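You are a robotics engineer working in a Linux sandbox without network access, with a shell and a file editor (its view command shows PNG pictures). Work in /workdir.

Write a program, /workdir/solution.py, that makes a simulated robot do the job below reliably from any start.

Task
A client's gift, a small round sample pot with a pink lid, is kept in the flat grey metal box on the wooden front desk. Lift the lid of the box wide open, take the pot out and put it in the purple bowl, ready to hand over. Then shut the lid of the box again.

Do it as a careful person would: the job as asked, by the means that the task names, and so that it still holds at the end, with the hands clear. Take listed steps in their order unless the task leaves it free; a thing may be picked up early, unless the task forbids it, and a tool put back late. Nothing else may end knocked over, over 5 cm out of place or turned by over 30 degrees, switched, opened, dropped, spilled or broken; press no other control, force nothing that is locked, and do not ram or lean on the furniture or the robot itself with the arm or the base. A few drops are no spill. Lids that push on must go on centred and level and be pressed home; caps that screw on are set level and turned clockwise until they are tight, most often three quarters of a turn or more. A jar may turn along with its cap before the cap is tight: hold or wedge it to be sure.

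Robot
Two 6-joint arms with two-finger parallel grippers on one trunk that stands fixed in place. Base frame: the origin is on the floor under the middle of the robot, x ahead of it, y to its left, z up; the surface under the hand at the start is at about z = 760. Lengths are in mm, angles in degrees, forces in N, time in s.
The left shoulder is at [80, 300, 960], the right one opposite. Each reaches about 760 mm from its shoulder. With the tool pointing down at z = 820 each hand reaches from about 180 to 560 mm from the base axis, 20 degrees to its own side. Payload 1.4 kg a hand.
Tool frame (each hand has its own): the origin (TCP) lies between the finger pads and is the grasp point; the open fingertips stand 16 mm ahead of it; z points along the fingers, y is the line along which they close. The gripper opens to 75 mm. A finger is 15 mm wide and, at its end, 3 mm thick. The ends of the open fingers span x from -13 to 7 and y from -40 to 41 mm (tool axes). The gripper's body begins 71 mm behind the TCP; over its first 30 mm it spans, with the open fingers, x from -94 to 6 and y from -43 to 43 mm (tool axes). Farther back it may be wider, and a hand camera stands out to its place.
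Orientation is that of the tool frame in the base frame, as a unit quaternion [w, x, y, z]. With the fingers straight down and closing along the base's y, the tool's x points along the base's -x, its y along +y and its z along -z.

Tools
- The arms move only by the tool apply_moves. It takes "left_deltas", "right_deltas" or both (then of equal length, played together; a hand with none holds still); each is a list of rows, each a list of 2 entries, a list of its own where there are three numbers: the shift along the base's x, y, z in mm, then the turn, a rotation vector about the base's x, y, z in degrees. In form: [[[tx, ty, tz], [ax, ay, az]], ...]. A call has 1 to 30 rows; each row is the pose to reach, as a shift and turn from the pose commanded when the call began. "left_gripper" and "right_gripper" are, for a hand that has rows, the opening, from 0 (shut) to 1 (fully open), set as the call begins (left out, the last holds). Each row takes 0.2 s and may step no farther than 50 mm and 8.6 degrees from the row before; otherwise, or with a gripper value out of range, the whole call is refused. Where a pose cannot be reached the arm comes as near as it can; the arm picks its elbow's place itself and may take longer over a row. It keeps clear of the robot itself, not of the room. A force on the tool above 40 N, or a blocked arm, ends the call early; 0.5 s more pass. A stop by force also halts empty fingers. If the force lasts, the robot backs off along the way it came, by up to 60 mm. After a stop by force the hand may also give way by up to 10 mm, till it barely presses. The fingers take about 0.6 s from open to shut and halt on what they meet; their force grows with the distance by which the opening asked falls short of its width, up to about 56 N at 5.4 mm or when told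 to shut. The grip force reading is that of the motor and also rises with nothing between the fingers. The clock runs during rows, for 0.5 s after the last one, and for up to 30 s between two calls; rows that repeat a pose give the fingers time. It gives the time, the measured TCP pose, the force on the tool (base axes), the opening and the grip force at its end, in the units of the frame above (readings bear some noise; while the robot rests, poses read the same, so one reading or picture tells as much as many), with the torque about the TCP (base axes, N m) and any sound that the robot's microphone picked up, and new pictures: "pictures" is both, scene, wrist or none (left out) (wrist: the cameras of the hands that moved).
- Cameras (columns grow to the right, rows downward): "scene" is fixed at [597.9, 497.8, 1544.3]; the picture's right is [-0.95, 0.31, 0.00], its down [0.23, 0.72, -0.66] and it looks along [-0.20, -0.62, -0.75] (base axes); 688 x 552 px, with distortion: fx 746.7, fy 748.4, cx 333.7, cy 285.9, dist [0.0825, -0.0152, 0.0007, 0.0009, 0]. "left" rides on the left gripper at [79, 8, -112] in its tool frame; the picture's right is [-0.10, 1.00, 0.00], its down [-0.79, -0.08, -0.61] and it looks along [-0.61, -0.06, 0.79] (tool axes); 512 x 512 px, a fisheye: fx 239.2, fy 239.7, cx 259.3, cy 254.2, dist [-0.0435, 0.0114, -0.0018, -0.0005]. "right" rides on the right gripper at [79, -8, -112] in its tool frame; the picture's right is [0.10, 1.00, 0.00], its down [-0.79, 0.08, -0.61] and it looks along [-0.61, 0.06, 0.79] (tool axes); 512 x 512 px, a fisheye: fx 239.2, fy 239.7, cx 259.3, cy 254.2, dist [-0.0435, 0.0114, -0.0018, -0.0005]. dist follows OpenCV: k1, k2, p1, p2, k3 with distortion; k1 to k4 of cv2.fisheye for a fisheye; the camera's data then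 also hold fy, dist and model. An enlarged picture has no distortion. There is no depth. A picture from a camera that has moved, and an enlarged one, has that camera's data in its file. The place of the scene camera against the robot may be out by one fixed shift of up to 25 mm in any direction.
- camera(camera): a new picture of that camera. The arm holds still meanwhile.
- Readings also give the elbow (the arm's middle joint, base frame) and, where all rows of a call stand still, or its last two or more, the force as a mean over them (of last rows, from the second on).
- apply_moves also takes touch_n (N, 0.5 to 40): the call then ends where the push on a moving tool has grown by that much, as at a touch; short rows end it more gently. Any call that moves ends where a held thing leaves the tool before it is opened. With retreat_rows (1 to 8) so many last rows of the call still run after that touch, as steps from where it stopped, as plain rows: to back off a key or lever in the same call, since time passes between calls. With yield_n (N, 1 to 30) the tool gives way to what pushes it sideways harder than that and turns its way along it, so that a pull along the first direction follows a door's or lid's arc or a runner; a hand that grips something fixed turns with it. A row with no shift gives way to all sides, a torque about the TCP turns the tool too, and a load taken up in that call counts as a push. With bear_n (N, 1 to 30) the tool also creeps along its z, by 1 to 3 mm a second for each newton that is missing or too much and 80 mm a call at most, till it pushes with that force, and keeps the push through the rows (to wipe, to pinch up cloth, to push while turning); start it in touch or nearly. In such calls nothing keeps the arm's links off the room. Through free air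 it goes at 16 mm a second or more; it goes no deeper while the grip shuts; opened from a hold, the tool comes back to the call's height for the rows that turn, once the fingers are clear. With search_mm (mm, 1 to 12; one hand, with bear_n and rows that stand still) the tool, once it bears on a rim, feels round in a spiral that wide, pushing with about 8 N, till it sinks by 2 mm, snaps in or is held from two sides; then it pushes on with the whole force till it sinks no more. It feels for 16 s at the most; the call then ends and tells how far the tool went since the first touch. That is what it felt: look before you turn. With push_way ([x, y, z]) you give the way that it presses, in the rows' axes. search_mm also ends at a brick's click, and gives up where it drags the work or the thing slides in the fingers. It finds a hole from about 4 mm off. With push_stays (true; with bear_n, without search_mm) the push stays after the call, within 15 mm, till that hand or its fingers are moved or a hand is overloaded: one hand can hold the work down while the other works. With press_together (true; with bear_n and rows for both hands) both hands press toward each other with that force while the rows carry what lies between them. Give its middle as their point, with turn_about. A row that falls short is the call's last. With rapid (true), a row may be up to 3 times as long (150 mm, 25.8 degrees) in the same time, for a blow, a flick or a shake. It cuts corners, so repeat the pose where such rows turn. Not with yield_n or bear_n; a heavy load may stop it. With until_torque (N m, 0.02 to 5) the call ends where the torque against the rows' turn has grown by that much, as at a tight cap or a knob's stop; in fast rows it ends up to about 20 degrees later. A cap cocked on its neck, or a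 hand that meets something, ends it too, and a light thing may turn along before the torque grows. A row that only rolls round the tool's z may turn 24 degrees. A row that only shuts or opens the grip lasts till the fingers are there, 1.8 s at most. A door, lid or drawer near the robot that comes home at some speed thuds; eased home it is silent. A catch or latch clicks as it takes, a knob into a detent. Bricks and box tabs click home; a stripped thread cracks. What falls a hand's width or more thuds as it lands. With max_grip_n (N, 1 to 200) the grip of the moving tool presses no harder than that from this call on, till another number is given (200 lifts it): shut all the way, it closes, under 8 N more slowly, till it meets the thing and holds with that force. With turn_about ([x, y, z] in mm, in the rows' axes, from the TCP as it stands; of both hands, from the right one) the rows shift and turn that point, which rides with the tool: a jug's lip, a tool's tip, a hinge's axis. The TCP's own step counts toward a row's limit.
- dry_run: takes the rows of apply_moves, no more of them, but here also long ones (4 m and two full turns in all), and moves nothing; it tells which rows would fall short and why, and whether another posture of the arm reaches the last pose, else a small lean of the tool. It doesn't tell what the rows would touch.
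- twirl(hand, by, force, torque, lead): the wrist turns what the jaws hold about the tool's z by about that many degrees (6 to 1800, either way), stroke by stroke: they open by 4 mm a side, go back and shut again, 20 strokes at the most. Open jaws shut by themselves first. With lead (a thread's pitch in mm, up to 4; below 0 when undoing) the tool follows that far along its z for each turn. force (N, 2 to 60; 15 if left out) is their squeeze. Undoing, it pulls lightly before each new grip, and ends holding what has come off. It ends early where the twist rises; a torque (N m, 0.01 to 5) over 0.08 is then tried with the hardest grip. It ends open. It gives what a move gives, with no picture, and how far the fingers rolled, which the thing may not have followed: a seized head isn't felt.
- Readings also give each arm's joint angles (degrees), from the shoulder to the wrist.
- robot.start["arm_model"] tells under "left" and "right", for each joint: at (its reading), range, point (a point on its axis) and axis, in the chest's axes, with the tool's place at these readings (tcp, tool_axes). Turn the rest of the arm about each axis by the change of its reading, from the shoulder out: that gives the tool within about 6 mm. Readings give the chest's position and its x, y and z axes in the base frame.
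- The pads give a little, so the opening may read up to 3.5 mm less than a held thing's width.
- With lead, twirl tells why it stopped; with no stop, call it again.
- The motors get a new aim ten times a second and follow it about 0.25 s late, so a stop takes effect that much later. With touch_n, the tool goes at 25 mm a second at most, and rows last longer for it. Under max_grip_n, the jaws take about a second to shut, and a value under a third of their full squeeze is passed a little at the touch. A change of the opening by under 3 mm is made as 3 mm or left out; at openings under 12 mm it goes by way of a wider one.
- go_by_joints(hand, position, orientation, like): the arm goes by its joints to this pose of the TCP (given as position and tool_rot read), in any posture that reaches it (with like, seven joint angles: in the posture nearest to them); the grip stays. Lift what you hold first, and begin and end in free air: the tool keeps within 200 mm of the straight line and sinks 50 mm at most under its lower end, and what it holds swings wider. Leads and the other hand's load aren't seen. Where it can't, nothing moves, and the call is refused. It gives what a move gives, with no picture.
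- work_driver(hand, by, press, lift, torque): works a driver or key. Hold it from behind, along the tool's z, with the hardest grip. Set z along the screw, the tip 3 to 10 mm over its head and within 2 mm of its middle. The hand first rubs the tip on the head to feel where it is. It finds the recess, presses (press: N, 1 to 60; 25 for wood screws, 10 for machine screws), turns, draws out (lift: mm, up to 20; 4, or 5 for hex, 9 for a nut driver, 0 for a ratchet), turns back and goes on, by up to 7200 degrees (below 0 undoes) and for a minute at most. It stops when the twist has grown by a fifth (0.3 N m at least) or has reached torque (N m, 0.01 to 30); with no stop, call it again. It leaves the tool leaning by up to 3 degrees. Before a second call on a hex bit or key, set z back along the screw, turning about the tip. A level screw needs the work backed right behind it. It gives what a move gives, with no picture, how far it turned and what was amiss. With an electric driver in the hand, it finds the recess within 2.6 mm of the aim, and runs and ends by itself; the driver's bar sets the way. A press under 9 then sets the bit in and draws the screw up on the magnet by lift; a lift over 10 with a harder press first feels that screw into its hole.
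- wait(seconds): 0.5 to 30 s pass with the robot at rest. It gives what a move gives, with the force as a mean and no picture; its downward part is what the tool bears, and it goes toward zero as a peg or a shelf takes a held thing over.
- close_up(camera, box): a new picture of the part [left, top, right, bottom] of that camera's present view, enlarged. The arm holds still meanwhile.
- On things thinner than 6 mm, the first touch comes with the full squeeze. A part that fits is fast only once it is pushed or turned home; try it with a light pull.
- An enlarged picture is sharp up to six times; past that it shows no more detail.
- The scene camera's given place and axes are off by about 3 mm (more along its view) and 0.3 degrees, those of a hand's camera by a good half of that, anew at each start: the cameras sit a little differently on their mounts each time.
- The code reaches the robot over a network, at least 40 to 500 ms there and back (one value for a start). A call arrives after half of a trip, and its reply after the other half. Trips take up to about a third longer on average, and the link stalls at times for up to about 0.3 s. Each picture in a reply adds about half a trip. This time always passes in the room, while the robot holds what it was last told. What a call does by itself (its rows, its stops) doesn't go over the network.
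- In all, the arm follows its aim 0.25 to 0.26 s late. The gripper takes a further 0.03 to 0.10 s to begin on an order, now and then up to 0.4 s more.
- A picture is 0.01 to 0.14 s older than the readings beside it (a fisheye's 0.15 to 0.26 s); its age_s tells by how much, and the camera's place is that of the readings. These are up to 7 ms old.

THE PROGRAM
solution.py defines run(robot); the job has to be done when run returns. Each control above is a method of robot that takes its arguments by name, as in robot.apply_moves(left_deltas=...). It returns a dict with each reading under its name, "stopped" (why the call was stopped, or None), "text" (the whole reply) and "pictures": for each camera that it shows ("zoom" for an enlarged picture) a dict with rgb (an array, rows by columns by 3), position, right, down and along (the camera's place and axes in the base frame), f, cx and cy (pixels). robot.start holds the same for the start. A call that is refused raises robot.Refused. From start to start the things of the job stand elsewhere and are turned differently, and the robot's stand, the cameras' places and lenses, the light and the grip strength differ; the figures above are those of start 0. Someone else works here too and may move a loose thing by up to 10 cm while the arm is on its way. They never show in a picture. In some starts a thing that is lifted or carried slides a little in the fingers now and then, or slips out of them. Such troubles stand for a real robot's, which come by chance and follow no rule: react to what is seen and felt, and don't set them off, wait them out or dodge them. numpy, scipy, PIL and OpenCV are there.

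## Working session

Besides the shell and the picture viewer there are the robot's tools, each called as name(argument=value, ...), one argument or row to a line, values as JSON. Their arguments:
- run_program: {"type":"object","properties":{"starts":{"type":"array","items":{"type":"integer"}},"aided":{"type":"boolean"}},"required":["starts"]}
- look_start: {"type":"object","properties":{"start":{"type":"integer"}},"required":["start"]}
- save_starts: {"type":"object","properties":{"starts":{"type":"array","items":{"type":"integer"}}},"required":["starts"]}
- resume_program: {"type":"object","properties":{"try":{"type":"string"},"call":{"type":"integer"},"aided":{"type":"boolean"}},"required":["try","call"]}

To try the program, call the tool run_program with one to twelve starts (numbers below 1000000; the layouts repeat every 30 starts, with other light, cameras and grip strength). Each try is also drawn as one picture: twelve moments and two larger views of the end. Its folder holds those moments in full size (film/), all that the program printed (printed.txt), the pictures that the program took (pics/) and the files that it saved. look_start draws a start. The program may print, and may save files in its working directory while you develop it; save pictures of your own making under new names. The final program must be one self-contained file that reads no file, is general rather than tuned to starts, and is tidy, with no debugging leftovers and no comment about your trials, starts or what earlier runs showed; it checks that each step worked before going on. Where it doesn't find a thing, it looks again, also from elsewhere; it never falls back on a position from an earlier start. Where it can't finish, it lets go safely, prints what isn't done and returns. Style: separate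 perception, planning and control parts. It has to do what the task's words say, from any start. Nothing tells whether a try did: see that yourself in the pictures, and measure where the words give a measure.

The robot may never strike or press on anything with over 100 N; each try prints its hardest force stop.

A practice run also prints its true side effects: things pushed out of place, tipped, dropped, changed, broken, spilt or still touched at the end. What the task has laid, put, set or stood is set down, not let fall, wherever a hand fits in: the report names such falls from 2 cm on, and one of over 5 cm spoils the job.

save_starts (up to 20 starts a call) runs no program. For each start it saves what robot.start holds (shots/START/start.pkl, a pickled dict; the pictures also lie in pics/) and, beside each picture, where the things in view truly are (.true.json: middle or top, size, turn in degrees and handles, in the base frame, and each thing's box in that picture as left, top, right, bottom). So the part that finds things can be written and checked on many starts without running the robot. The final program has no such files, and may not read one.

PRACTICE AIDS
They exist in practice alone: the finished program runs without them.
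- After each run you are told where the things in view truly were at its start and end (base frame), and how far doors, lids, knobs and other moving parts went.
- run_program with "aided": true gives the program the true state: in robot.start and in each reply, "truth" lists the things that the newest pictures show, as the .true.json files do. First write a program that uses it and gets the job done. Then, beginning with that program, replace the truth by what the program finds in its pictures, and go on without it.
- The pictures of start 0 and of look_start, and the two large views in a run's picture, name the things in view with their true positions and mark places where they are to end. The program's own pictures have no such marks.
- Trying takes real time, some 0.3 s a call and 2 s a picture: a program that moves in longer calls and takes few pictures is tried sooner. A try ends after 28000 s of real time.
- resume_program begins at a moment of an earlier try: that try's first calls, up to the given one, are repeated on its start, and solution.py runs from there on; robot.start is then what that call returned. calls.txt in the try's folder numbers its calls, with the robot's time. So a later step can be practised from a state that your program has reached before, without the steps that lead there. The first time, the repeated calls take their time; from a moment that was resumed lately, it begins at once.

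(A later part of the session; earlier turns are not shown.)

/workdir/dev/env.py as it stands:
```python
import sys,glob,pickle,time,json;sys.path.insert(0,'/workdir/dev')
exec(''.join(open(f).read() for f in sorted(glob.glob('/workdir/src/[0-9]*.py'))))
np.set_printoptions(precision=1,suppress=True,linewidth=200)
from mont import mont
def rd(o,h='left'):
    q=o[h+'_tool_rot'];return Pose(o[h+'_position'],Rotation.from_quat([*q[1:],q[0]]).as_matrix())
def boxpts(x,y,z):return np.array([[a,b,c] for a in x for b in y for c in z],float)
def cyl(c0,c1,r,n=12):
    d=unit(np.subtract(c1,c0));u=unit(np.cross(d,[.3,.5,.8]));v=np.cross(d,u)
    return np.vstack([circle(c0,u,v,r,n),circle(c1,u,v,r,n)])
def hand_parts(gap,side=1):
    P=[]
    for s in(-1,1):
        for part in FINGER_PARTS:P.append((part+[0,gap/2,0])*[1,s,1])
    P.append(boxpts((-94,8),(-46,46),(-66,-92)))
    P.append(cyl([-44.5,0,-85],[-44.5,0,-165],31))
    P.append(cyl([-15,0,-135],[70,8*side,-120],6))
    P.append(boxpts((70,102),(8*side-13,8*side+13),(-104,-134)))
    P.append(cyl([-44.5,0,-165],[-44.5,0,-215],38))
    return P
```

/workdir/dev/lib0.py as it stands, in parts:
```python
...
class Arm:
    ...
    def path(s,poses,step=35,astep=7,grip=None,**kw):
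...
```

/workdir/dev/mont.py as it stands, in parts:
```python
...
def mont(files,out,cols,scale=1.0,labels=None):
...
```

```bash
cd /workdir && ls runs | tail -30 && cat dev/wrap.py dev/e24.py dev/sum.sh dev/drops.py
```

```text
041_start86
041_start87
041_start88
041_start89
041_start90
041_start91
042_start83
042_start86
043_start100
043_start101
043_start92
043_start93
043_start94
043_start95
043_start96
043_start97
043_start98
043_start99
044_start99
045_start99
046_start102
046_start103
046_start104
046_start105
046_start106
046_start107
046_start108
046_start109
046_start110
046_start111


# ---- dev logging ----
import pickle,time,traceback
np.set_printoptions(precision=1,suppress=True,linewidth=200)
LOG=[];NOTES=[];G={}
OUT=open('dev.txt','w')
def say(*a):print(*a,file=OUT);OUT.flush()
class Spy:
    def __init__(s,robot):s.r=robot;s.start=robot.start;s.last=robot.start;s.Refused=robot.Refused;s.n=0;s.tag=''
    def __getattr__(s,k):
        f=getattr(s.r,k)
        def g(**a):
            o=f(**a);s.n+=1
            s.last=dict(s.last,**o);s.last.pop('heard',None)
            if 'heard' in o:s.last['heard']=o['heard'];say('   HEARD',s.n,o['heard'])
            s.last['call']=(s.n,k,{x:y for x,y in a.items() if 'deltas' not in x});s.last['tag']=s.tag
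            j=G.get('job')
            if j:s.last['est']={'left':(j.left.pose.p,j.left.pose.R),'right':(j.right.pose.p,j.right.pose.R),'box':(j.box.p,j.box.R),'angle':j.angle}
            LOG.append(s.last)
            if o.get('stopped'):say('   STOP',s.n,o['stopped'][:70])
            return o
        return g
def truth(name):
    for x in G['robot'].last.get('truth',[]):
        if x['name']==name:return x
def off():
    t=truth('cash box lid')
    return G['job'].box(HINGE)-t['pivot'] if t else np.zeros(3)
def state():
    t=truth('cash box lid');p=truth('sample pot of cream');b=truth('mask bowl');j=G['job'];r=G['robot']
    return 't=%.0f'%r.last['clock']+(' lid %s piv %s off %s'%(t['now'],t['pivot'],off()) if t else '')+(' pot %s tilt %s'%(p['centre'],p['tilt']) if p else '')+(' bowl %s'%b['centre'] if b else '')+' gaps %s %s'%(j.left.gap,j.right.gap)
def wrap_method(name):
    f=getattr(Job,name)
    def g(self,*a,**k):
        G['job']=self;r=G['robot'];old=r.tag;r.tag=name
        try:o=f(self,*a,**k)
        except Exception as e:say('%4d %s FAILED %r'%(r.n,name,e),state());raise
        finally:r.tag=old
        say('%4d %s'%(r.n,name),state());return o
    setattr(Job,name,g)
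for _n in 'find_box brace_box pinch_tab release_catch prop_lid swing swing_open pick place lay_lid_down press_lid shut_lid withdraw pot_in_box pot_on_desk pot_is_in_bowl set_down put_back swing_shut'.split():
    if hasattr(Job,_n):wrap_method(_n)
_learn=Survey.learn
def learn(self,slopes,step,left):
    C=self.spread(slopes);say('%4d   look'%G['robot'].n,step,'maha %.1f'%np.sqrt(step@np.linalg.solve(C,step)),'share %.2f'%G.get('share',0));_learn(self,slopes,step,left)
Survey.learn=learn
_match=match
def match(*a,**k):
    m=_match(*a,**k);G['share']=m.share;return m
def wrap_thing(fn,name,dz):
    f=globals()[fn]
    def g(*a,**k):
        t0=time.process_time();o=f(*a,**k);t=truth(name);P=o[0] if isinstance(o,tuple) else o
        say('%4d   %s'%(G['robot'].n,fn),None if P is None else (P.p-off()-t['centre']+[0,0,dz] if t else P.p),'' if P is None else P.R[:,2]*10,'share %.2f cpu %.1f'%(G.get('share',0),time.process_time()-t0));return o
    globals()[fn]=g
for _a in (('fit_pot','sample pot of cream',0),('follow_pot','sample pot of cream',0),('fit_bowl','mask bowl',28)):
    if _a[0] in globals():wrap_thing(*_a)
_grip=Arm.grip
def grip(self,gap,**k):
    t=truth('sample pot of cream');say('%4d   grip'%G['robot'].n,gap,'elbow %.0f'%self.joints[2],'axes z',self.pose.R[:,2]*10,'tip-pot',self.pose(POT_GRASP)-off()-t['centre'] if t else None);_grip(self,gap,**k)
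Arm.grip=grip
_nud=Arm._nudge
def nud(self,step):
    a=self.joints.copy();p=self.pose(FINGERTIP);_nud(self,step);say('%4d   nudge'%G['robot'].n,np.round(step*10),np.round((self.joints-a)*10),self.pose(FINGERTIP)-p)
Arm._nudge=nud
_bear=Job.bear_down
def bear(self,seat,down):
    o=_bear(self,seat,down);I=self.box.inverse();say('       bear',down,I(self.right.pose(NAIL))[1:],'left',I(self.left.pose(PINCH)),self.left.gap);return o
Job.bear_down=bear
_run=run
def run(robot):
    G['robot']=robot=Spy(robot)
    try:_run(robot)
    except Exception:
        say(traceback.format_exc()[-700:]);print('EXC')
    finally:pickle.dump(LOG,open('log.pkl','wb'))


# ---- practice only: let the pot go once during the carry, to exercise the recovery ----
_place0=Job.place
DROPPED=[]
LO,HI=0.3,0.7
def place(self):
    if not DROPPED:
        DROPPED.append(1);arm=self.right
        share=np.random.default_rng(int(np.asarray(G['robot'].start['pictures']['left']['rgb']).sum())).uniform(LO,HI)
        self.carry(over(arm.pose,CARRY_Z),pace=15)
        rel=over(plan_release(self.held,self.bowl,arm.heading(self.bowl.p),arm.strain),CARRY_Z)
        self.carry(arm.pose.moved(share*arm.pose.step_to(rel)),pace=25)
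        at=self.box.inverse()(arm.pose.p)
        arm.move([arm.pose.moved(.3*arm.pose.step_to(rel))],pace=20,gap=45);arm.grip(45);arm.grip(0);say('DROP %.2f'%share,at,state())
    _place0(self)
Job.place=place
#!/bin/bash
# dev/sum.sh RUN [grep -v pattern]
for d in /workdir/runs/$1_*; do echo "== $d"; grep -v "${2:-   look\|  bear }" $d/dev.txt | sed 's/ bowl \[[^]]*\]//; s/\.0\([],]\)/\1/g' | cut -c1-${3:-150}; done
from env import *
def T(o,n):
    for x in o.get('truth',[]):
        if x['name']==n:return x
for d in sorted(glob.glob('/workdir/runs/%s_*'%sys.argv[1])):
    L=pickle.load(open(d+'/log.pkl','rb'));print('==',d.split('/')[-1])
    last=None
    for i,o in enumerate(L):
        b=T(o,'mask bowl')
        if b and (last is None or np.abs(np.subtract(b['centre'],last)).max()>3):
            e=o.get('est',{}).get('right');print('   bowl',i+1,o['tag'],b['centre'],'' if e is None else ('hand',e[0],'cam',Pose(*e)([86,0,-118])));last=b['centre']
    for l in open(d+'/dev.txt'):
        if 'DROP' in l or 'pick FAILED' in l or ' grip 0' in l or 'set_down FAILED' in l:
            import re
            l=re.sub(r' lid \S+ piv',' piv',l);l=re.sub(r' off \[[^]]*\]| gaps.*|Trouble| t=\d+|\.0(?=[],])','',l.rstrip());print(l[:170])
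```

```bash
cd /workdir && python3 dev/drops.py 046 2>&1 | head -80
```

```text
== 046_start102
   bowl 1 find_box [462.0, -107.0, 788.0] ('hand', array([ 397.3, -301.3,  884.6]), 'cam', array([ 311.1, -301.6, 1002.4]))
   bowl 9 brace_box [430.0, -148.0, 788.0] ('hand', array([466.9, -58.5, 917.7]), 'cam', array([ 377.6, -134.3, 1004.9]))
   bowl 10 brace_box [423.0, -158.0, 788.0] ('hand', array([468.3, -43.4, 867.7]), 'cam', array([ 379.4, -119.9,  954.7]))
 122   grip 0 elbow 47 axes z [ 5.7  3.2 -7.6] tip-pot [-0.1 -1.4 10.5]
 128   grip 0 elbow 106 axes z [ 5.2  1.7 -8.3] tip-pot [21.4 17.1 85.3]
DROP 0.61 [ -73.  -163.1  104.4] piv [616, 124, 814] pot [429, -86, 769] tilt 0 bowl [423, -158, 788]
 187 pick FAILED ("the pot isn't where it was") piv [616, 124, 814] pot [429, -86, 769] tilt 0 bowl [423, -158, 788]
 247 pick FAILED ("the pot doesn't show under the fingers") piv [616, 124, 814] pot [429, -86, 769] tilt 0 bowl [423, -158, 788]
 307 pick FAILED ("the pot doesn't show under the fingers") piv [616, 124, 814] pot [429, -86, 769] tilt 0 bowl [423, -158, 788]
 364 pick FAILED ("the pot isn't where it was") piv [616, 124, 814] pot [429, -86, 769] tilt 0 bowl [423, -158, 788]
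 421 pick FAILED ("the pot isn't where it was") piv [616, 124, 814] pot [429, -86, 769] tilt 0 bowl [423, -158, 788]
== 046_start103
   bowl 1 find_box [382.0, -56.0, 788.0] ('hand', array([ 398.1, -299.7,  885.5]), 'cam', array([ 311.4, -299.9, 1003. ]))
 126   grip 0 elbow 51 axes z [ 5.1  4.2 -7.5] tip-pot [ 1.1 -1.5  9.5]
 132   grip 0 elbow 100 axes z [ 4.5  3.6 -8.2] tip-pot [ -4.  -33.4  59. ]
DROP 0.43 [-56.6 -90.   93.6] piv [567, 173, 814] pot [420, 78, 779] tilt 88 bowl [382, -56, 788]
 164 pick FAILED ("the hand can't get at the pot") piv [567, 173, 814] pot [420, 78, 779] tilt 88 bowl [382, -56, 788]
 195 pick FAILED ("the hand can't get at the pot") piv [567, 173, 814] pot [420, 78, 779] tilt 88 bowl [382, -56, 788]
 225 pick FAILED ("the hand can't get at the pot") piv [567, 173, 814] pot [420, 78, 779] tilt 88 bowl [382, -56, 788]
 255 pick FAILED ("the hand can't get at the pot") piv [567, 173, 814] pot [420, 78, 779] tilt 88 bowl [382, -56, 788]
 285 pick FAILED ("the hand can't get at the pot") piv [567, 173, 814] pot [420, 78, 779] tilt 88 bowl [382, -56, 788]
== 046_start104
   bowl 1 find_box [542.0, -114.0, 788.0] ('hand', array([ 397.7, -300.8,  885. ]), 'cam', array([ 311.2, -301.7, 1002.7]))
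   bowl 10 brace_box [480.0, -86.0, 788.0] ('hand', array([481.2, -38.2, 865.6]), 'cam', array([ 396. , -119.3,  952.1]))
 123   grip 0 elbow 49 axes z [ 5.7  3.4 -7.5] tip-pot [ 1.9 -1.6  8.9]
 129   grip 0 elbow 80 axes z [ 5.5  1.3 -8.2] tip-pot [ 22.4 -34.8  65.7]
DROP 0.41 [-32.9 -73.1  98.9] piv [616, 123, 814] pot [472, 46, 779] tilt 88 bowl [480, -86, 788]
 168 pick FAILED ("the pot isn't where it was") piv [616, 123, 814] pot [472, 46, 779] tilt 88 bowl [480, -86, 788]
 206 pick FAILED ("the pot isn't where it was") piv [616, 123, 814] pot [472, 46, 779] tilt 88 bowl [480, -86, 788]
 243 pick FAILED ("the pot isn't where it was") piv [616, 123, 814] pot [472, 46, 779] tilt 88 bowl [480, -86, 788]
 280 pick FAILED ("the pot isn't where it was") piv [616, 123, 814] pot [472, 46, 779] tilt 88 bowl [480, -86, 788]
 318 pick FAILED ("the pot isn't where it was") piv [616, 123, 814] pot [472, 46, 779] tilt 88 bowl [480, -86, 788]
== 046_start105
   bowl 1 find_box [434.0, -158.0, 788.0] ('hand', array([ 397.8, -302.9,  884.7]), 'cam', array([ 311.3, -302. , 1002.4]))
 113   grip 0 elbow 43 axes z [ 4.4  2.6 -8.6] tip-pot [-0.4 -0.6 10.7]
 119   grip 0 elbow 105 axes z [ 4.7  1.4 -8.7] tip-pot [  2.8 -15.6  72.3]
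DROP 0.63 [ -38.2 -169.9  103.8] piv [566, 122, 814] pot [443, -66, 775] tilt 88 bowl [434, -158, 788]
 190   grip 0 elbow 74 axes z [  0.1   0.6 -10. ] tip-pot [ 1.1  1.9 -3.5]
== 046_start106
   bowl 1 find_box [482.0, -84.0, 788.0] ('hand', array([ 398.3, -302.7,  883.5]), 'cam', array([ 311.8, -301.8, 1001.2]))
   bowl 9 brace_box [482.0, -92.0, 788.0] ('hand', array([427.9, -49.9, 915.9]), 'cam', array([ 343.8, -131.7, 1002.9]))
   bowl 10 brace_box [480.0, -154.0, 788.0] ('hand', array([427.1, -37.6, 867.4]), 'cam', array([ 343.1, -119.7,  954.2]))
 117   grip 0 elbow 48 axes z [ 4.4  2.6 -8.6] tip-pot [-1.1  2.4  7.7]
 123   grip 0 elbow 98 axes z [ 4.6  0.8 -8.8] tip-pot [ 12.5 -11.7  73.4]
DROP 0.69 [ -11.7 -181.   103.4] piv [567, 122, 814] pot [462, -74, 775] tilt 88 bowl [480, -154, 788]
 192   grip 0 elbow 53 axes z [ -0.2  -0.3 -10. ] tip-pot [ 4.9  0.8 -2. ]
== 046_start107
   bowl 1 find_box [473.0, -229.0, 788.0] ('hand', array([ 399. , -299.5,  884.6]), 'cam', array([ 312.3, -299.5, 1002.1]))
 116   grip 0 elbow 48 axes z [ 3.7  1.5 -9.2] tip-pot [-0.3  0.9  8.1]
 122   grip 0 elbow 92 axes z [ 4.2  0.9 -9. ] tip-pot [ 19.6 -61.1  19.4]
DROP 0.32 [-17.3 -79.2 104.8] piv [566, 72, 814] pot [449, -11, 833] tilt 8 bowl [473, -229, 788]
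 169   grip 0 elbow 49 axes z [ 1.4 -0.2 -9.9] tip-pot [-3.5  3.3  4.3]
== 046_start108
   bowl 1 find_box [532.0, -207.0, 788.0] ('hand', array([ 397.9, -300.2,  885. ]), 'cam', array([ 311.4, -301.3, 1002.7]))
   bowl 138 pot_is_in_bowl [543.0, -146.0, 788.0] ('hand', array([ 553.8, -196.4,  909.1]), 'cam', array([ 442.3, -221.5, 1000.1]))
   bowl 139 pot_is_in_bowl [548.0, -116.0, 788.0] ('hand', array([ 526.9, -207.4,  885.4]), 'cam', array([ 422. , -271.8,  963.9]))
 119   grip 0 elbow 50 axes z [ 5.1  3.8 -7.7] tip-pot [2.2 0.2 8.5]
 125   grip 0 elbow 85 axes z [ 5.3  1.8 -8.3] tip-pot [-40.1 -33.9  78.8]
DROP 0.38 [  -9.5 -108.7  103.8] piv [615, 123, 814] pot [569, -13, 769] tilt 0 bowl [532, -207, 788]
 179 pick FAILED ("the hand can't get at the pot") piv [615, 123, 814] pot [569, -13, 769] tilt 0 bowl [548, -116, 788]
 230 pick FAILED ("the hand can't get at the pot") piv [615, 123, 814] pot [569, -13, 769] tilt 0 bowl [548, -116, 788]
 281 pick FAILED ("the hand can't get at the pot") piv [615, 123, 814] pot [569, -13, 769] tilt 0 bowl [548, -116, 788]
 333 pick FAILED ("the hand can't get at the pot") piv [615, 123, 814] pot [569, -13, 769] tilt 0 bowl [548, -116, 788]
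 384 pick FAILED ("the hand can't get at the pot") piv [615, 123, 814] pot [569, -13, 769] tilt 0 bowl [548, -116, 788]
== 046_start109
   bowl 1 find_box [478.0, -142.0, 788.0] ('hand', array([ 397.5, -300.3,  884.5]), 'cam', array([ 311. , -301. , 1002.2]))
   bowl 193 withdraw [469.0, -151.0, 788.0] ('hand', array([515.9, -84. , 784. ]), 'cam', array([ 415.4, -126.7,  880.9]))
 117   grip 0 elbow 49 axes z [ 5.5  5.  -6.7] tip-pot [-1.   2.2  9.8]
 123   grip 0 elbow 103 axes z [ 6.1  2.6 -7.5] tip-pot [-30.   21.1  49.5]
DROP 0.44 [ -32.7 -133.7   87.4] piv [617, 173, 814] pot [527, -48, 769] tilt 0 bowl [477, -145, 788]
 190 pick FAILED ("the pot doesn't show under the fingers") piv [617, 173, 814] pot [457, 13, 769] tilt 0 bowl [477, -145, 788]
 263 pick FAILED ('the fingers missed the pot') piv [617, 173, 814] pot [457, 13, 769] tilt 0 bowl [467, -152, 788]
 310 pick FAILED ("the pot isn't where it was") piv [617, 173, 814] pot [457, 13, 769] tilt 0 bowl [467, -152, 788]
 383 pick FAILED ('the fingers missed the pot') piv [617, 173, 814] pot [457, 13, 769] tilt 0 bowl [467, -152, 788]
 430 pick FAILED ("the pot isn't where it was") piv [617, 173, 814] pot [457, 13, 769] tilt 0 bowl [467, -152, 788]
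== 046_start110
   bowl 1 find_box [512.0, -46.0, 788.0] ('hand', array([ 399.2, -298.2,  884.8]), 'cam', array([ 312.3, -299.4, 1002.1]))
 135 pick FAILED ('the fingers missed the pot') piv [566, 173, 814] pot [460, 197, 804] tilt 15 bowl [512, -46, 788]
 177 pick FAILED ('the fingers missed the pot') piv [566, 173, 814] pot [460, 197, 804] tilt 15 bowl [512, -46, 788]
```

```bash
cd /workdir && sed -n '/DROP/,$p' runs/046_start102/dev.txt | cut -c1-190 | head -70; ls runs/046_start102/pics | wc -l; ls runs/046_start102/pics | sed -n 30,80p | tr '\n' ' '; cat dev/mont.py
```

```text
DROP 0.61 [ -73.  -163.1  104.4] t=203 lid 105.0 piv [616.0, 124.0, 814.0] off [-1.4 -0.7  0. ] pot [429.0, -86.0, 769.0] tilt 0 bowl [423.0, -158.0, 788.0] gaps 75.0 0.0
 130 place FAILED Trouble('the pot slipped out of the fingers') t=204 lid 105.0 piv [616.0, 124.0, 814.0] off [-1.4 -0.7  0. ] pot [429.0, -86.0, 769.0] tilt 0 bowl [423.0, -158.0, 788.0] ga
 136 withdraw t=214 lid 105.0 piv [616.0, 124.0, 814.0] off [-1.4 -0.7  0. ] pot [429.0, -86.0, 769.0] tilt 0 bowl [423.0, -158.0, 788.0] gaps 75.0 0.0
 139   fit_bowl [-0.5 -0.1  0.3] [ 0. -0. 10.] share 0.32 cpu 0.7
 140   fit_pot None  share 0.00 cpu 1.2
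 143   fit_bowl [-0.5 -2.1 -0.3] [ 0.1 -0.  10. ] share 0.24 cpu 0.7
 144   fit_pot None  share 0.20 cpu 1.2
 144 pot_is_in_bowl t=223 lid 105.0 piv [616.0, 124.0, 814.0] off [-1.4 -0.7  0. ] pot [429.0, -86.0, 769.0] tilt 0 bowl [423.0, -158.0, 788.0] gaps 75.0 75.0
 148   look [ 3.2 -0.3  0.9  0.1  0.1  0.5] maha 1.1 share 0.83
 148 find_box t=231 lid 105.0 piv [616.0, 124.0, 814.0] off [-2.1 -0.1  0. ] pot [429.0, -86.0, 769.0] tilt 0 bowl [423.0, -158.0, 788.0] gaps 75.0 75.0
 151   look [-1.7 -1.5  0.6  0.1  0.3 -0.2] maha 0.8 share 0.86
 152   fit_pot None  share 0.55 cpu 1.3
 153   fit_pot None  share 0.57 cpu 1.1
 154   fit_pot None  share 0.44 cpu 1.1
 155   fit_pot None  share 0.57 cpu 1.2
 156   fit_pot None  share 0.49 cpu 1.2
 157   fit_pot None  share 0.35 cpu 1.2
 160   look [ 0.7 -0.5 -0.7  0.2 -0.1 -0.1] maha 0.7 share 0.96
 161   fit_pot None  share 0.34 cpu 1.2
 162   fit_pot None  share 0.44 cpu 1.3
 163   fit_pot None  share 0.52 cpu 1.3
 164   fit_pot None  share 0.59 cpu 1.4
 165   fit_pot None  share 0.29 cpu 1.2
 168   look [ 0.   1.5 -0.6 -0.  -0.1  0.4] maha 1.0 share 0.95
 169   fit_pot None  share 0.54 cpu 1.2
 170   fit_pot None  share 0.60 cpu 1.3
 171   fit_pot None  share 0.37 cpu 1.4
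 172   fit_pot None  share 0.43 cpu 1.3
 173   fit_pot None  share 0.44 cpu 1.2
 174 pot_in_box t=274 lid 105.0 piv [616.0, 124.0, 814.0] off [-2.1  0.2 -0. ] pot [429.0, -86.0, 769.0] tilt 0 bowl [423.0, -158.0, 788.0] gaps 75.0 75.0
 178   fit_pot [ 0.3 -0.7  0.1] [ 0.   0.1 10. ] share 0.95 cpu 0.3
 178 pot_on_desk t=278 lid 105.0 piv [616.0, 124.0, 814.0] off [-2.1  0.2 -0. ] pot [429.0, -86.0, 769.0] tilt 0 bowl [423.0, -158.0, 788.0] gaps 75.0 75.0
 181   look [-0.2  1.9 -1.3  0.2 -0.4 -0. ] maha 0.8 share 0.80
 183   fit_bowl [2.7 3.7 0.8] [-0. -0. 10.] share 0.39 cpu 0.7
 187   follow_pot None  share 0.54 cpu 0.6
 187 pick FAILED Trouble("the pot isn't where it was") t=290 lid 105.0 piv [616.0, 124.0, 814.0] off [-2.1  0.2  0. ] pot [429.0, -86.0, 769.0] tilt 0 bowl [423.0, -158.0, 788.0] gaps 75.0 4
 193 withdraw t=303 lid 105.0 piv [616.0, 124.0, 814.0] off [-2.1  0.2  0. ] pot [429.0, -86.0, 769.0] tilt 0 bowl [423.0, -158.0, 788.0] gaps 75.0 68.2
 196   fit_bowl [ 1.   1.3 -0.1] [-0. -0. 10.] share 0.29 cpu 0.7
 197   fit_pot None  share 0.00 cpu 1.3
 200   fit_bowl [ 1.5 -0.6 -0.6] [-0.  -0.1 10. ] share 0.29 cpu 0.8
 201   fit_pot None  share 0.21 cpu 1.1
 201 pot_is_in_bowl t=312 lid 105.0 piv [616.0, 124.0, 814.0] off [-2.1  0.2  0. ] pot [429.0, -86.0, 769.0] tilt 0 bowl [423.0, -158.0, 788.0] gaps 75.0 75.0
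 205   look [ 1.9 -1.   1.1 -0.   0.1  0.2] maha 0.6 share 0.82
 205 find_box t=320 lid 105.0 piv [616.0, 124.0, 814.0] off [-2.3  0.3 -0. ] pot [429.0, -86.0, 769.0] tilt 0 bowl [423.0, -158.0, 788.0] gaps 75.0 75.0
 208   look [-1.9 -1.6  1.1 -0.   0.1 -0.2] maha 0.9 share 0.81
 209   fit_pot None  share 0.60 cpu 1.2
 210   fit_pot None  share 0.55 cpu 1.2
 211   fit_pot None  share 0.52 cpu 1.2
 212   fit_pot None  share 0.45 cpu 1.3
 213   fit_pot None  share 0.35 cpu 1.2
 216   look [ 1.  -0.1 -1.1  0.1 -0.  -0.1] maha 0.8 share 0.97
 217   fit_pot None  share 0.50 cpu 1.1
 218   fit_pot None  share 0.48 cpu 1.2
 219   fit_pot None  share 0.55 cpu 1.1
 220   fit_pot None  share 0.47 cpu 1.2
 221   fit_pot None  share 0.25 cpu 1.3
 224   look [ 0.4  1.  -0.6 -0.  -0.   0.4] maha 0.9 share 0.95
 225   fit_pot None  share 0.53 cpu 1.1
 226   fit_pot None  share 0.38 cpu 1.2
 227   fit_pot None  share 0.59 cpu 1.1
 228   fit_pot None  share 0.39 cpu 1.2
 229   fit_pot None  share 0.28 cpu 1.3
 230 pot_in_box t=360 lid 105.0 piv [616.0, 124.0, 814.0] off [-2.3  0.6 -0. ] pot [429.0, -86.0, 769.0] tilt 0 bowl [423.0, -158.0, 788.0] gaps 75.0 75.0
 234   fit_pot [ 3.2  2.2 -2.3] [-0.9 -1.   9.9] share 0.92 cpu 0.4
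 234 pot_on_desk t=364 lid 105.0 piv [616.0, 124.0, 814.0] off [-2.3  0.6 -0. ] pot [429.0, -86.0, 769.0] tilt 0 bowl [423.0, -158.0, 788.0] gaps 75.0 75.0
 237   look [ 0.2  0.3 -0.1 -0.  -0.1 -0.1] maha 0.4 share 0.80
 239   fit_bowl [2.8 3.6 0.8] [-0. -0. 10.] share 0.35 cpu 0.7
 243   follow_pot [ 1.   0.8 -1.5] [-0.1  0.1 10. ] share 0.66 cpu 0.5
 247   follow_pot None  share 0.55 cpu 0.5
 247 pick FAILED Trouble("the pot doesn't show under the fingers") t=381 lid 105.0 piv [616.0, 124.0, 814.0] off [-2.3  0.6 -0.1] pot [429.0, -86.0, 769.0] tilt 0 bowl [423.0, -158.0, 788.0]
354
122_right.png 124_right.json 124_right.png 128_right.json 128_right.png 130_right.json 130_right.png 131_zoom.json 131_zoom.png 137_right.json 137_right.png 138_zoom.json 138_zoom.png 168_right.json 168_right.png 169_zoom.json 169_zoom.png 172_right.json 172_right.png 173_zoom.json 173_zoom.png 178_left.json 178_left.png 181_left.json 181_left.png 182_zoom.json 182_zoom.png 183_zoom.json 183_zoom.png 184_zoom.json 184_zoom.png 186_zoom.json 186_zoom.png 187_zoom.json 187_zoom.png 188_zoom.json 188_zoom.png 191_left.json 191_left.png 192_zoom.json 192_zoom.png 193_zoom.json 193_zoom.png 194_zoom.json 194_zoom.png 196_zoom.json 196_zoom.png 197_zoom.json 197_zoom.png 200_left.json 200_left.png import sys,cv2,numpy as np
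def mont(files,out,cols,scale=1.0,labels=None):
    ims=[]
    for i,f in enumerate(files):
        im=cv2.imread(f) if isinstance(f,str) else f
        if scale!=1: im=cv2.resize(im,None,fx=scale,fy=scale,interpolation=cv2.INTER_AREA if scale<1 else cv2.INTER_CUBIC)
        im=im.copy()
        if labels: cv2.putText(im,str(labels[i]),(5,20),0,0.7,(0,255,255),2)
        ims.append(im)
    h=max(i.shape[0] for i in ims); w=max(i.shape[1] for i in ims)
    rows=(len(ims)+cols-1)//cols
    M=np.zeros((rows*h,cols*w,3),np.uint8)
    for i,im in enumerate(ims):
        M[(i//cols)*h:(i//cols)*h+im.shape[0],(i%cols)*w:(i%cols)*w+im.shape[1]]=im
    cv2.imwrite(out,M)
```

```bash
cd /workdir && cat src/35_things.py src/25_edges.py src/40_survey.py
```

```text
# ----------------------------------------------------------------------------
# Perception: the pot and the bowl
# ----------------------------------------------------------------------------
# Pot frame: origin in the middle, z toward the lid. Bowl frame: origin on the desk under the middle.

POT_RADIUS, POT_HALF_HEIGHT, POT_LID_HEIGHT = 15.0, 9.2, 7.8
BOWL_RADIUS, BOWL_HEIGHT, BOWL_FLOOR = 50.5, 55.5, 3.5


def hoop(height, radius):
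    """A closed, level circle, anticlockwise from above."""
    points = circle([0, 0, height], [1, 0, 0], [0, 1, 0], radius, 36)
    return np.vstack([points, points[:1]])


POT_TOP = hoop(POT_HALF_HEIGHT - 0.5, POT_RADIUS - 0.3)
POT_BAND = hoop(POT_HALF_HEIGHT - POT_LID_HEIGHT / 2, POT_RADIUS)
POT_FACE = np.vstack([hoop(POT_HALF_HEIGHT, radius) for radius in (4, 8, 12)])
POT_LID = np.vstack([hoop(POT_HALF_HEIGHT, POT_RADIUS - 1.0), hoop(POT_HALF_HEIGHT - 1.0, POT_RADIUS),
                     hoop(POT_HALF_HEIGHT - POT_LID_HEIGHT, POT_RADIUS)])
POT_BODY = np.vstack([hoop(POT_HALF_HEIGHT - POT_LID_HEIGHT, POT_RADIUS - 0.5),
                      hoop(-POT_HALF_HEIGHT, POT_RADIUS - 0.5)])
BOWL_PROFILE = ((BOWL_HEIGHT, BOWL_RADIUS), (43.0, 47.0), (30.0, 43.0), (12.0, 34.0), (0.5, 24.0))
BOWL_RIM = hoop(BOWL_HEIGHT, BOWL_RADIUS)
BOWL = np.vstack([hoop(*level) for level in BOWL_PROFILE])


def pot_shape(lid_edge):
    """The shape of the pot against a ground on which its lid's outline is of this kind."""
    def shape(eye, coarseness):
        edges, spacing = Edges(), 1.0 * coarseness
        lid, body = outline(POT_LID, eye, spacing), outline(POT_BODY, eye, 1.5 * spacing)
        if eye[2] > POT_HALF_HEIGHT - POT_LID_HEIGHT:
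            edges.add(*lid, lid_edge)
            edges.add(*body, STEP, ~in_line_with(POT_LID * [1.1, 1.1, 1] + [0, 0, -0.5], eye, body[0], 9.0))
            edges.add(*resample(POT_TOP, 1.2 * spacing), STEP)
        else:
            edges.add(*lid, lid_edge, ~in_line_with(POT_BODY * [1.06, 1.06, 1], eye, lid[0]))
            edges.add(*body, STEP)
        return edges

    return shape


def bowl_shape(eye, coarseness):
    edges = Edges()
    edges.add(*outline(BOWL, eye, 3.0 * coarseness), PINK_INSIDE)
    points, tangents = resample(BOWL_RIM, 5.0 * coarseness)
    edges.add(points, tangents, STEP, in_line_with(BOWL, eye, points + [0, 0, 1], 9.0))
    return edges


def colours(view, camera, points):
    """The tint and the lightness of those points of the room that are in sight."""
    uv = view.project(camera.inverse()(points))
    uv = uv[view.shows(uv)]
    return np.array([sample(view.tint, uv), sample(view.light, uv)]) if len(uv) else np.full((2, 1), np.nan)


def has_pink_lid(view, camera, pot, purple):
    """Tells whether the lid of a supposed pot is of one colour, and stands out as it should from its ground."""
    eye = pot.inverse()(camera.p)
    band = POT_BAND[np.sum(unit(POT_BAND * [1, 1, 0]) * unit(eye - POT_BAND), axis=1) > 0.3]
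    lid = colours(view, camera, pot(np.vstack([band, POT_FACE[unit(eye - POT_FACE)[:, 2] > 0.15]])))
    around = colours(view, camera, circle(pot.p, camera.R[:, 0], camera.R[:, 1], 1.8 * POT_RADIUS, 36))
    pinker, lighter = np.median(lid, axis=1) - np.median(around, axis=1)
    even = np.ptp(np.percentile(lid[0], [10, 90])) < 0.16
    return even and pinker * (-1 if purple else 1) + 0.2 * max(lighter, 0) > 0.085


# Where to look for the pot: two corners, the height of its top, how high above the desk its middle may be,
# and whether the ground is pinker than the pot itself.
Region = namedtuple("Region", "corners height ceiling purple")


def pot_spots(view, camera, region):
    """Places that may be the pot: small, round, pale, and of another colour than the ground."""
    feature = 0.25 * view.light + (0.7 * view.red - view.yellow) * (-1 if region.purple else 1)
    return spots(view, camera, feature, region.corners, DESK_Z + region.height, POT_RADIUS, 6)


def along_sight(camera, point, across, along, tilt):
    """The covariance of a pose, from its spreads across the line of sight, along it, and in tilt."""
    sight = unit(point - camera.p)
    spread = np.diag([across ** 2] * 3 + [tilt ** 2] * 3)
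    spread[:3, :3] += (along ** 2 - across ** 2) * np.outer(sight, sight)
    return spread


def fit_pot(view, camera, top, region):
    """The pot in an enlarged picture, with its upper side near `top`, however it lies; or None."""
    shape, spread = pot_shape(STEP if region.purple else PINK_INSIDE), along_sight(camera, top, 4.0, 18.0, 12.0)
    upright = [(np.eye(3), POT_HALF_HEIGHT - 2)]
    tumbled = [(turn([180, 0, 0]), 3.0)] + [(turn([0, 0, a]) @ turn([0, 90, 0]), 3.0) for a in range(0, 360, 45)]
    found = []
    for ways, tries in ((upright, 3), (tumbled, 1)):
        found += [match_thing(view, camera, shape, Pose(top - drop * UP, R), spread, tries) for R, drop in ways]
        found = [(pot, fit) for pot, fit in found if fit.share > 0.65 and -8 < pot.p[2] - DESK_Z < region.ceiling
                 and has_pink_lid(view, camera, pot, region.purple)]
        if any(fit.share > 0.85 for _, fit in found):
            break
    return best_of(found)


def follow_pot(view, camera, pot, leeway):
    """The pot in an enlarged picture, near a pose at which it was seen before (see `along_sight`); or None."""
    pot, found = match_thing(view, camera, pot_shape(STEP), pot, along_sight(camera, pot.p, **leeway), 4)
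    return pot if found.share > (0.65 if has_pink_lid(view, camera, pot, False) else 0.78) else None


def is_purple(view, camera, bowl):
    inside, around = (colours(view, camera, bowl(line))[0] for line in (hoop(BOWL_HEIGHT, 25), hoop(30, 95)))
    return np.median(inside) - np.median(around) > 0.3


def fit_bowl(view, camera):
    """The pose of the bowl in a picture, or None."""
    corners = [[250, -520], [750, 420]]
    spread = np.diag(np.array([10, 10, 7, 1.5, 1.5, 1]) ** 2)
    feature = np.clip(view.red - view.yellow, -1, 1) + 0.15 * view.light
    found = [match_thing(view, camera, bowl_shape, Pose([x, y, DESK_Z]), spread)
             for x, y, _ in spots(view, camera, feature, corners, DESK_Z + 45, BOWL_RADIUS, 3)]
    return best_of([(bowl, fit) for bowl, fit in found
                    if fit.share > 0.65 and abs(bowl.p[2] - DESK_Z) < 25 and is_purple(view, camera, bowl)])


# ----------------------------------------------------------------------------
# Perception: matching the edges of a known shape to a picture
# ----------------------------------------------------------------------------

STEP, DARK_LINE, LIGHT_LINE, GREY_INSIDE, PINK_INSIDE = range(5)      # how an edge shows


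def saturate(contrast):
    return contrast / (contrast + 0.2)


class Edges:
    """Points along the edges of a shape, with their tangents and kinds.

    An outline runs so that the inside lies to its right in the picture."""

    def __init__(self):
        self.points, self.tangents, self.kinds = np.zeros((0, 3)), np.zeros((0, 3)), np.zeros(0, int)

    def add(self, points, tangents, kind, keep=slice(None)):
        self.points = np.vstack([self.points, points[keep]])
        self.tangents = np.vstack([self.tangents, tangents[keep]])
        self.kinds = np.r_[self.kinds, np.full(len(points[keep]), kind)]

    def pixels(self, view, cameras):
        """Pixels and outward pixel normals of the edges for each of several camera poses."""
        p, R = np.array([c.p for c in cameras]), np.array([c.R for c in cameras])
        uv = view.project((self.points - p[:, None]) @ R)
        along = unit(view.project((self.points + self.tangents - p[:, None]) @ R) - uv)
        return uv, np.stack([along[..., 1], -along[..., 0]], axis=-1)

    def contrast(self, view, uv, normals, scale):
        """How strongly the picture shows each edge at uv."""
        colour = view.colour if scale <= 1 else view.blurred(scale)
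        change = sample(colour, uv + scale * normals) - sample(colour, uv - scale * normals)
        step = np.linalg.norm(change, axis=-1)
        light = np.ascontiguousarray(colour[..., 0])
        sides = [sample(light, uv + way * 1.7 * scale * normals) - sample(light, uv) for way in (-1, 1)]
        line_gain = 2.5 * scale if scale <= 2 else 0.0        # a thin line is lost in the blur
        return np.maximum(0, np.choose(self.kinds, [
            step,
            line_gain * np.minimum(*sides),
            -line_gain * np.maximum(*sides),
            0.5 * step + 0.7 * np.maximum(change[..., 1] + change[..., 2], -0.5 * step),
            0.5 * step + 0.7 * np.maximum(change[..., 2] - change[..., 1], -0.5 * step)]))

    def nearest(self, view, uv, normals, reach):
        """For each edge: how far along its normal the picture shows it, how clearly, and if it is in sight."""
        offsets = np.arange(-reach - 1.5, reach + 1.51, 0.25)[:, None]
        probes = uv + offsets[..., None] * normals
        contrast = self.contrast(view, probes, normals, 1)
        clear = saturate(contrast)
        peak = np.argmax(clear * np.exp(-0.3 * (offsets / reach) ** 2) * (np.abs(offsets) <= reach), axis=0)
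        # A step in the logarithm peaks on its dark side; weighing by brightness finds its middle.
        is_line = np.isin(self.kinds, (DARK_LINE, LIGHT_LINE))
        weights = (contrast * np.exp(sample(view.light, probes) * ~is_line)) ** 4 + 1e-12
        miss = offsets[peak, 0]
        for _ in range(2):
            near = weights * (np.abs(offsets - miss) <= 1.5)
            miss = (near * offsets).sum(axis=0) / near.sum(axis=0)
        miss += view.bleed * (self.kinds == GREY_INSIDE)
        shown = view.shows(uv + reach * normals) & view.shows(uv - reach * normals)
        clear = clear[peak, np.arange(len(peak))]
        return miss, clear * (shown & (clear > 0.22) & (np.abs(miss) < reach)), shown

    def scores(self, view, cameras, scale):
        """The mean response for each camera pose; what is out of sight counts as middling."""
        uv, normals = self.pixels(view, cameras)
        return np.where(view.shows(uv), saturate(self.contrast(view, uv, normals, scale)), 0.3).mean(axis=1)


def outline(corners, eye, spacing):
    """Points and tangents along the outline of a convex solid as seen from `eye`."""
    along = unit(unit(corners - eye).mean(axis=0))
    across = unit(np.cross(along, [0.1, 1.0, 0.2]))
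    seen = (corners - eye) @ np.array([across, np.cross(along, across), along]).T
    order = ConvexHull(seen[:, :2] / np.maximum(seen[:, 2:], 1.0)).vertices
    return resample(corners[np.r_[order, order[0]]], spacing)


def in_line_with(corners, eye, points, reach=0.98):
    """For which points the line of sight meets a convex solid, up to `reach` times their distance."""
    planes = ConvexHull(corners).equations
    start = planes[:, :3] @ eye + planes[:, 3] + 1.0
    rate = (points - eye) @ planes[:, :3].T
    crossing = -start / np.where(np.abs(rate) < 1e-9, 1e-9, rate)
    enter = np.where(rate < 0, crossing, 0).max(axis=1)
    return enter < np.where(rate >= 0, crossing, reach).min(axis=1, initial=reach)


Match = namedtuple("Match", "step cov share merit")
SEARCH_ROUNDS = (((5, 900), (4, 400), (3, 300), (3, 200), (2, 200), (2, 200), (1.4, 200)),      # blur, tries
                 ((3, 1500), (2, 1000), (2, 500), (2, 300), (2, 200), (1.4, 200)))


def search(view, shape, place, spread, seed):
    """Random search for the step at which a shape's edges fit the picture best.

    `place(step)` gives the camera's pose in the shape's frame, and `shape(eye, coarseness)` the edges
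    that show from there. `spread` is the covariance of the step."""
    random = np.random.default_rng(seed)
    steps, weights = np.linalg.cholesky(spread), np.linspace(1, 0.05, 20) / 10.5
    mean, root = np.zeros(6), np.eye(6)
    for scale, count in SEARCH_ROUNDS[seed % len(SEARCH_ROUNDS)]:
        tries = mean + random.standard_normal((count, 6)) @ root.T
        tries[0] = mean
        scores = shape(place(steps @ mean).p, 1.8).scores(view, [place(steps @ t) for t in tries], scale)
        best = tries[np.argsort(0.002 * (tries ** 2).sum(axis=1) - scores)[:len(weights)]]
        mean = weights @ best
        root = np.linalg.cholesky(0.85 * np.cov(best.T) + 0.15 * root @ root.T + 1e-4 * np.eye(6))
    return steps @ mean


def refine(view, shape, place, spread, step):
    """Pulls the edges onto those of the picture; `share` tells how many of them are met."""
    stiffness = np.linalg.inv(spread)
    for reach in (5.0, 4.0, 3.0, 2.0, 2.0):
        edges = shape(place(step).p, 1.0)
        uv, normals = edges.pixels(view, [place(step)] + [place(step + 0.1 * e) for e in np.eye(6)])
        slopes = np.sum((uv[1:] - uv[0]) * normals[0], axis=-1).T / 0.1
        miss, clear, shown = edges.nearest(view, uv[0], normals[0], reach)
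        change = np.zeros(6)
        for _ in range(6):
            weights = 0.5 * clear / (1 + ((miss - slopes @ change) / (0.3 * reach)) ** 2)
            normal = slopes.T @ (weights[:, None] * slopes) + stiffness
            change = np.linalg.solve(normal, slopes.T @ (weights * miss) - stiffness @ step)
        step = step + change
    met = (clear > 0) & (np.abs(miss - slopes @ change) < 1.3)
    share = met.sum() / max(shown.sum(), 0.3 * len(shown))
    return Match(step, np.linalg.inv(normal), share, edges.scores(view, [place(step)], 1.4)[0] + 0.3 * share)


def match(view, shape, place, spread, tries=4):
    """The best of several searches, each refined."""
    found = [refine(view, shape, place, spread, search(view, shape, place, spread, seed)) for seed in range(tries)]
    return max(found, key=lambda m: m.merit)


def match_thing(view, camera, shape, guess, spread, tries=2):
    """The pose of a thing that lies near `guess`, and the match that gave it."""
    found = match(view, shape, lambda step: guess.moved(step).inverse() * camera, spread, tries)
    return guess.moved(found.step), found


def best_of(found):
    """Of (pose, match) pairs the pose that matched best, or None."""
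    return max(found, key=lambda pair: pair[1].merit)[0] if found else None


def mount_error(view):
    """How far the camera sits off its given place on the tool, from where it sees the open fingertips."""
    def fingertips(eye, coarseness):
        edges = Edges()
        for side in (-1, 1):
            points, tangents = outline((FINGER_PARTS[0] + [0, view.gap / 2, 0]) * [1, side, 1], eye, coarseness)
            edges.add(points, tangents, STEP, points[:, 2] > -6)
        return edges

    view.free[:] = 1
    found = match(view, fingertips, view.mount.moved, np.diag(np.array([2, 2, 2, 0.1, 0.1, 0.1]) ** 2), tries=2)
    return found.step[:3] if found.share > 0.8 and np.linalg.norm(found.step[:3]) < 7 else np.zeros(3)


def spots(view, camera, feature, corners, height, radius, count):
    """Round patches of about this radius on a level plane in which `feature` stands out, best first."""
    pitch = radius / 8.0
    xs, ys = (np.arange(low, high, pitch) for low, high in np.sort(corners, axis=0).T[:2])
    grid = np.stack(np.meshgrid(xs, ys, [height], indexing="ij"), axis=-1)[:, :, 0]
    uv = view.project(camera.inverse()(grid))
    plan = sample(feature, uv)
    middle, edge = cv2.GaussianBlur(plan, (0, 0), 3.0), cv2.GaussianBlur(plan, (0, 0), 1.5)
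    around = [shift_image(edge, offset, order=1, mode="nearest") for offset in circle([0, 0], [1, 0], [0, 1], 12, 10)]
    standing = (middle - np.sort(around, axis=0)[-3]) * view.shows(uv)
    peaks = np.argwhere((standing == cv2.dilate(standing, np.ones((13, 13), np.uint8))) & (standing > 0.04))
    return [grid[i, j] for i, j in sorted(peaks, key=lambda at: -standing[tuple(at)])[:count]]


# ----------------------------------------------------------------------------
# Perception: where the box and the hands truly are
# ----------------------------------------------------------------------------

class Survey:
    """A Kalman filter over the box's pose and the errors of both arms' readings.

    An arm's error is one offset for each joint, and a rest that holds only near the last look."""

    BOX_SPREAD = np.array([25.0, 25.0, 2.0, 0.1, 0.1, 6.0])
    OFFSET_SPREAD = np.array([0.8, 1.2, 1.2, 2.0, 2.0, 2.5])
    REST_SPREAD = np.array([4.0, 4.0, 4.0, 0.9, 0.9, 0.9])
    LOOK_SPREAD = np.array([0.7, 0.7, 0.7, 0.25, 0.25, 0.25])
    REST_RANGE = 350.0
    SLIDE = (30.0, 4.0)

    def __init__(self, chains):
        self.chains = chains
        self.offsets = {hand: slice(6 + 12 * i, 12 + 12 * i) for i, hand in enumerate(chains)}
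        self.rests = {hand: slice(12 + 12 * i, 18 + 12 * i) for i, hand in enumerate(chains)}
        self.last_look = {hand: chain.tool for hand, chain in chains.items()}
        self.begin(Pose())

    def begin(self, box):
        """Starts afresh, with the box somewhere near this pose."""
        arms = np.tile(np.r_[self.OFFSET_SPREAD, self.REST_SPREAD], len(self.chains))
        self.box = box
        self.errors = np.zeros(6 + len(arms))
        self.cov = np.diag(np.r_[self.BOX_SPREAD, arms] ** 2)

    def doubt_box(self, shift, yaw):
        """Allows for the box having slid on the desk."""
        self.cov[:6, :6] += np.diag(np.array([shift, shift, 0, 0, 0, yaw]) ** 2)

    def _kept(self, hand, pose):
        step = self.last_look[hand].step_to(pose) * [1, 1, 1, 3, 3, 3]
        return np.exp(-np.linalg.norm(step) / self.REST_RANGE)

    def tool(self, hand, joints):
        """The best guess of the tool's true pose at these joint readings."""
        pose = self.chains[hand].pose(joints + self.errors[self.offsets[hand]])
        return pose.moved(self._kept(hand, pose) * self.errors[self.rests[hand]])

    def joints(self, hand, pose, near):
        """The joint readings at which the tool truly has this pose, and the miss in mm."""
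        rest = self._kept(hand, pose) * self.errors[self.rests[hand]]
        return self.chains[hand].solve(pose.moved(-rest), near, self.errors[self.offsets[hand]])

    def expect(self, hand, joints, mount):
        """The camera's expected pose in the box frame, and how it changes with the state."""
        rests = self.rests[hand]
        pose, jacobian = self.chains[hand].place(joints + self.errors[self.offsets[hand]])
        kept = self._kept(hand, pose)
        self.last_look[hand] = pose
        self.errors[rests] *= kept
        self.cov[rests] *= kept
        self.cov[:, rests] *= kept
        self.cov[rests, rests] += np.diag((1 - kept ** 2) * self.REST_SPREAD ** 2)
        camera = pose.moved(self.errors[rests]) * mount
        slopes = np.zeros((6, len(self.errors)))
        slopes[:, :6] = -lever(camera.p - self.box.p)
        slopes[:, rests] = lever(camera.p - pose.p)
        slopes[:, self.offsets[hand]] = slopes[:, rests] @ jacobian
        return self.box.inverse() * camera, np.kron(np.eye(2), self.box.R.T) @ slopes

    def spread(self, slopes, shift=0.0, yaw=0.0):
        """The covariance of what `expect` gave, should the box also have slid by `shift` and `yaw`."""
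        slid = slopes[:, :6] * [shift, shift, 0, 0, 0, yaw]
        return slopes @ self.cov @ slopes.T + slid @ slid.T + np.diag(self.LOOK_SPREAD ** 2)

    def learn(self, slopes, step, left_over):
        """Takes in that the camera was `step` from where expected, with covariance `left_over`."""
        spread = self.spread(slopes)
        gain = self.cov @ slopes.T @ np.linalg.inv(spread)
        self.errors += gain @ step
        self.cov -= gain @ (spread - left_over) @ gain.T
        self.box = self.box.moved(self.errors[:6])
        self.errors[:6] = 0

    def sight_box(self, hand, joints, view, angle, unsure=0.0):
        """Learns from a picture of the box whose lid is open by `angle`, give or take `unsure`.

        Gives the lid's angle, or None if the box isn't seen."""
        guess, slopes = self.expect(hand, joints, view.mount)
        if unsure:
            angle = lid_angle(view, guess, max(angle - unsure, 1), angle + unsure)
        shape, spread = box_shape(angle), self.spread(slopes)
        found = match(view, shape, guess.moved, spread)
        if found.share < 0.68 or surprise(found.step, spread) > 3.5:
            slid = match(view, shape, guess.moved, self.spread(slopes, *self.SLIDE), tries=8)
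            found = max(found, slid, key=lambda m: m.merit)
            if found.share < 0.6:
                return None
            if surprise(found.step, spread) > 4.5:
                self.doubt_box(*self.SLIDE)
            found = refine(view, shape, guess.moved, self.spread(slopes), found.step)
        self.learn(slopes, found.step, found.cov)
        return angle
```

```bash
cd /workdir && cat > dev/zooms.py <<'E'
import sys,glob,os
sys.path.insert(0,'/workdir/dev')
from mont import mont
import cv2
d=sys.argv[1];lo,hi=int(sys.argv[2]),int(sys.argv[3])
fs=sorted(glob.glob(d+'/pics/*.png'),key=lambda f:int(os.path.basename(f).split('_')[0]))
fs=[f for f in fs if lo<=int(os.path.basename(f).split('_')[0])<=hi and 'left' not in f]
ims=[cv2.resize(cv2.imread(f),(384,384),interpolation=cv2.INTER_AREA) for f in fs]
mont(ims,'/workdir/dev/m1.png',4,1.0,[os.path.basename(f) for f in fs])
print([os.path.basename(f) for f in fs])
E
ls runs/046_start102/pics/*right.png | sed 's/.*\///' | sort -n | tr '\n' ' '; python3 dev/zooms.py runs/046_start102 214 236
```

```text
000_right.png 015_right.png 019_right.png 122_right.png 124_right.png 128_right.png 130_right.png 137_right.png 168_right.png 172_right.png 210_right.png 214_right.png 217_right.png 220_right.png 231_right.png 235_right.png 271_right.png 275_right.png 277_right.png 281_right.png 285_right.png 296_right.png 300_right.png 335_right.png 339_right.png 341_right.png 345_right.png 349_right.png 359_right.png 364_right.png 400_right.png 404_right.png 406_right.png 409_right.png 420_right.png 424_right.png 459_right.png 464_right.png 466_right.png 469_right.png ['214_right.png', '217_right.png', '220_right.png', '221_zoom.png', '231_right.png', '232_zoom.png', '235_right.png', '236_zoom.png']
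```

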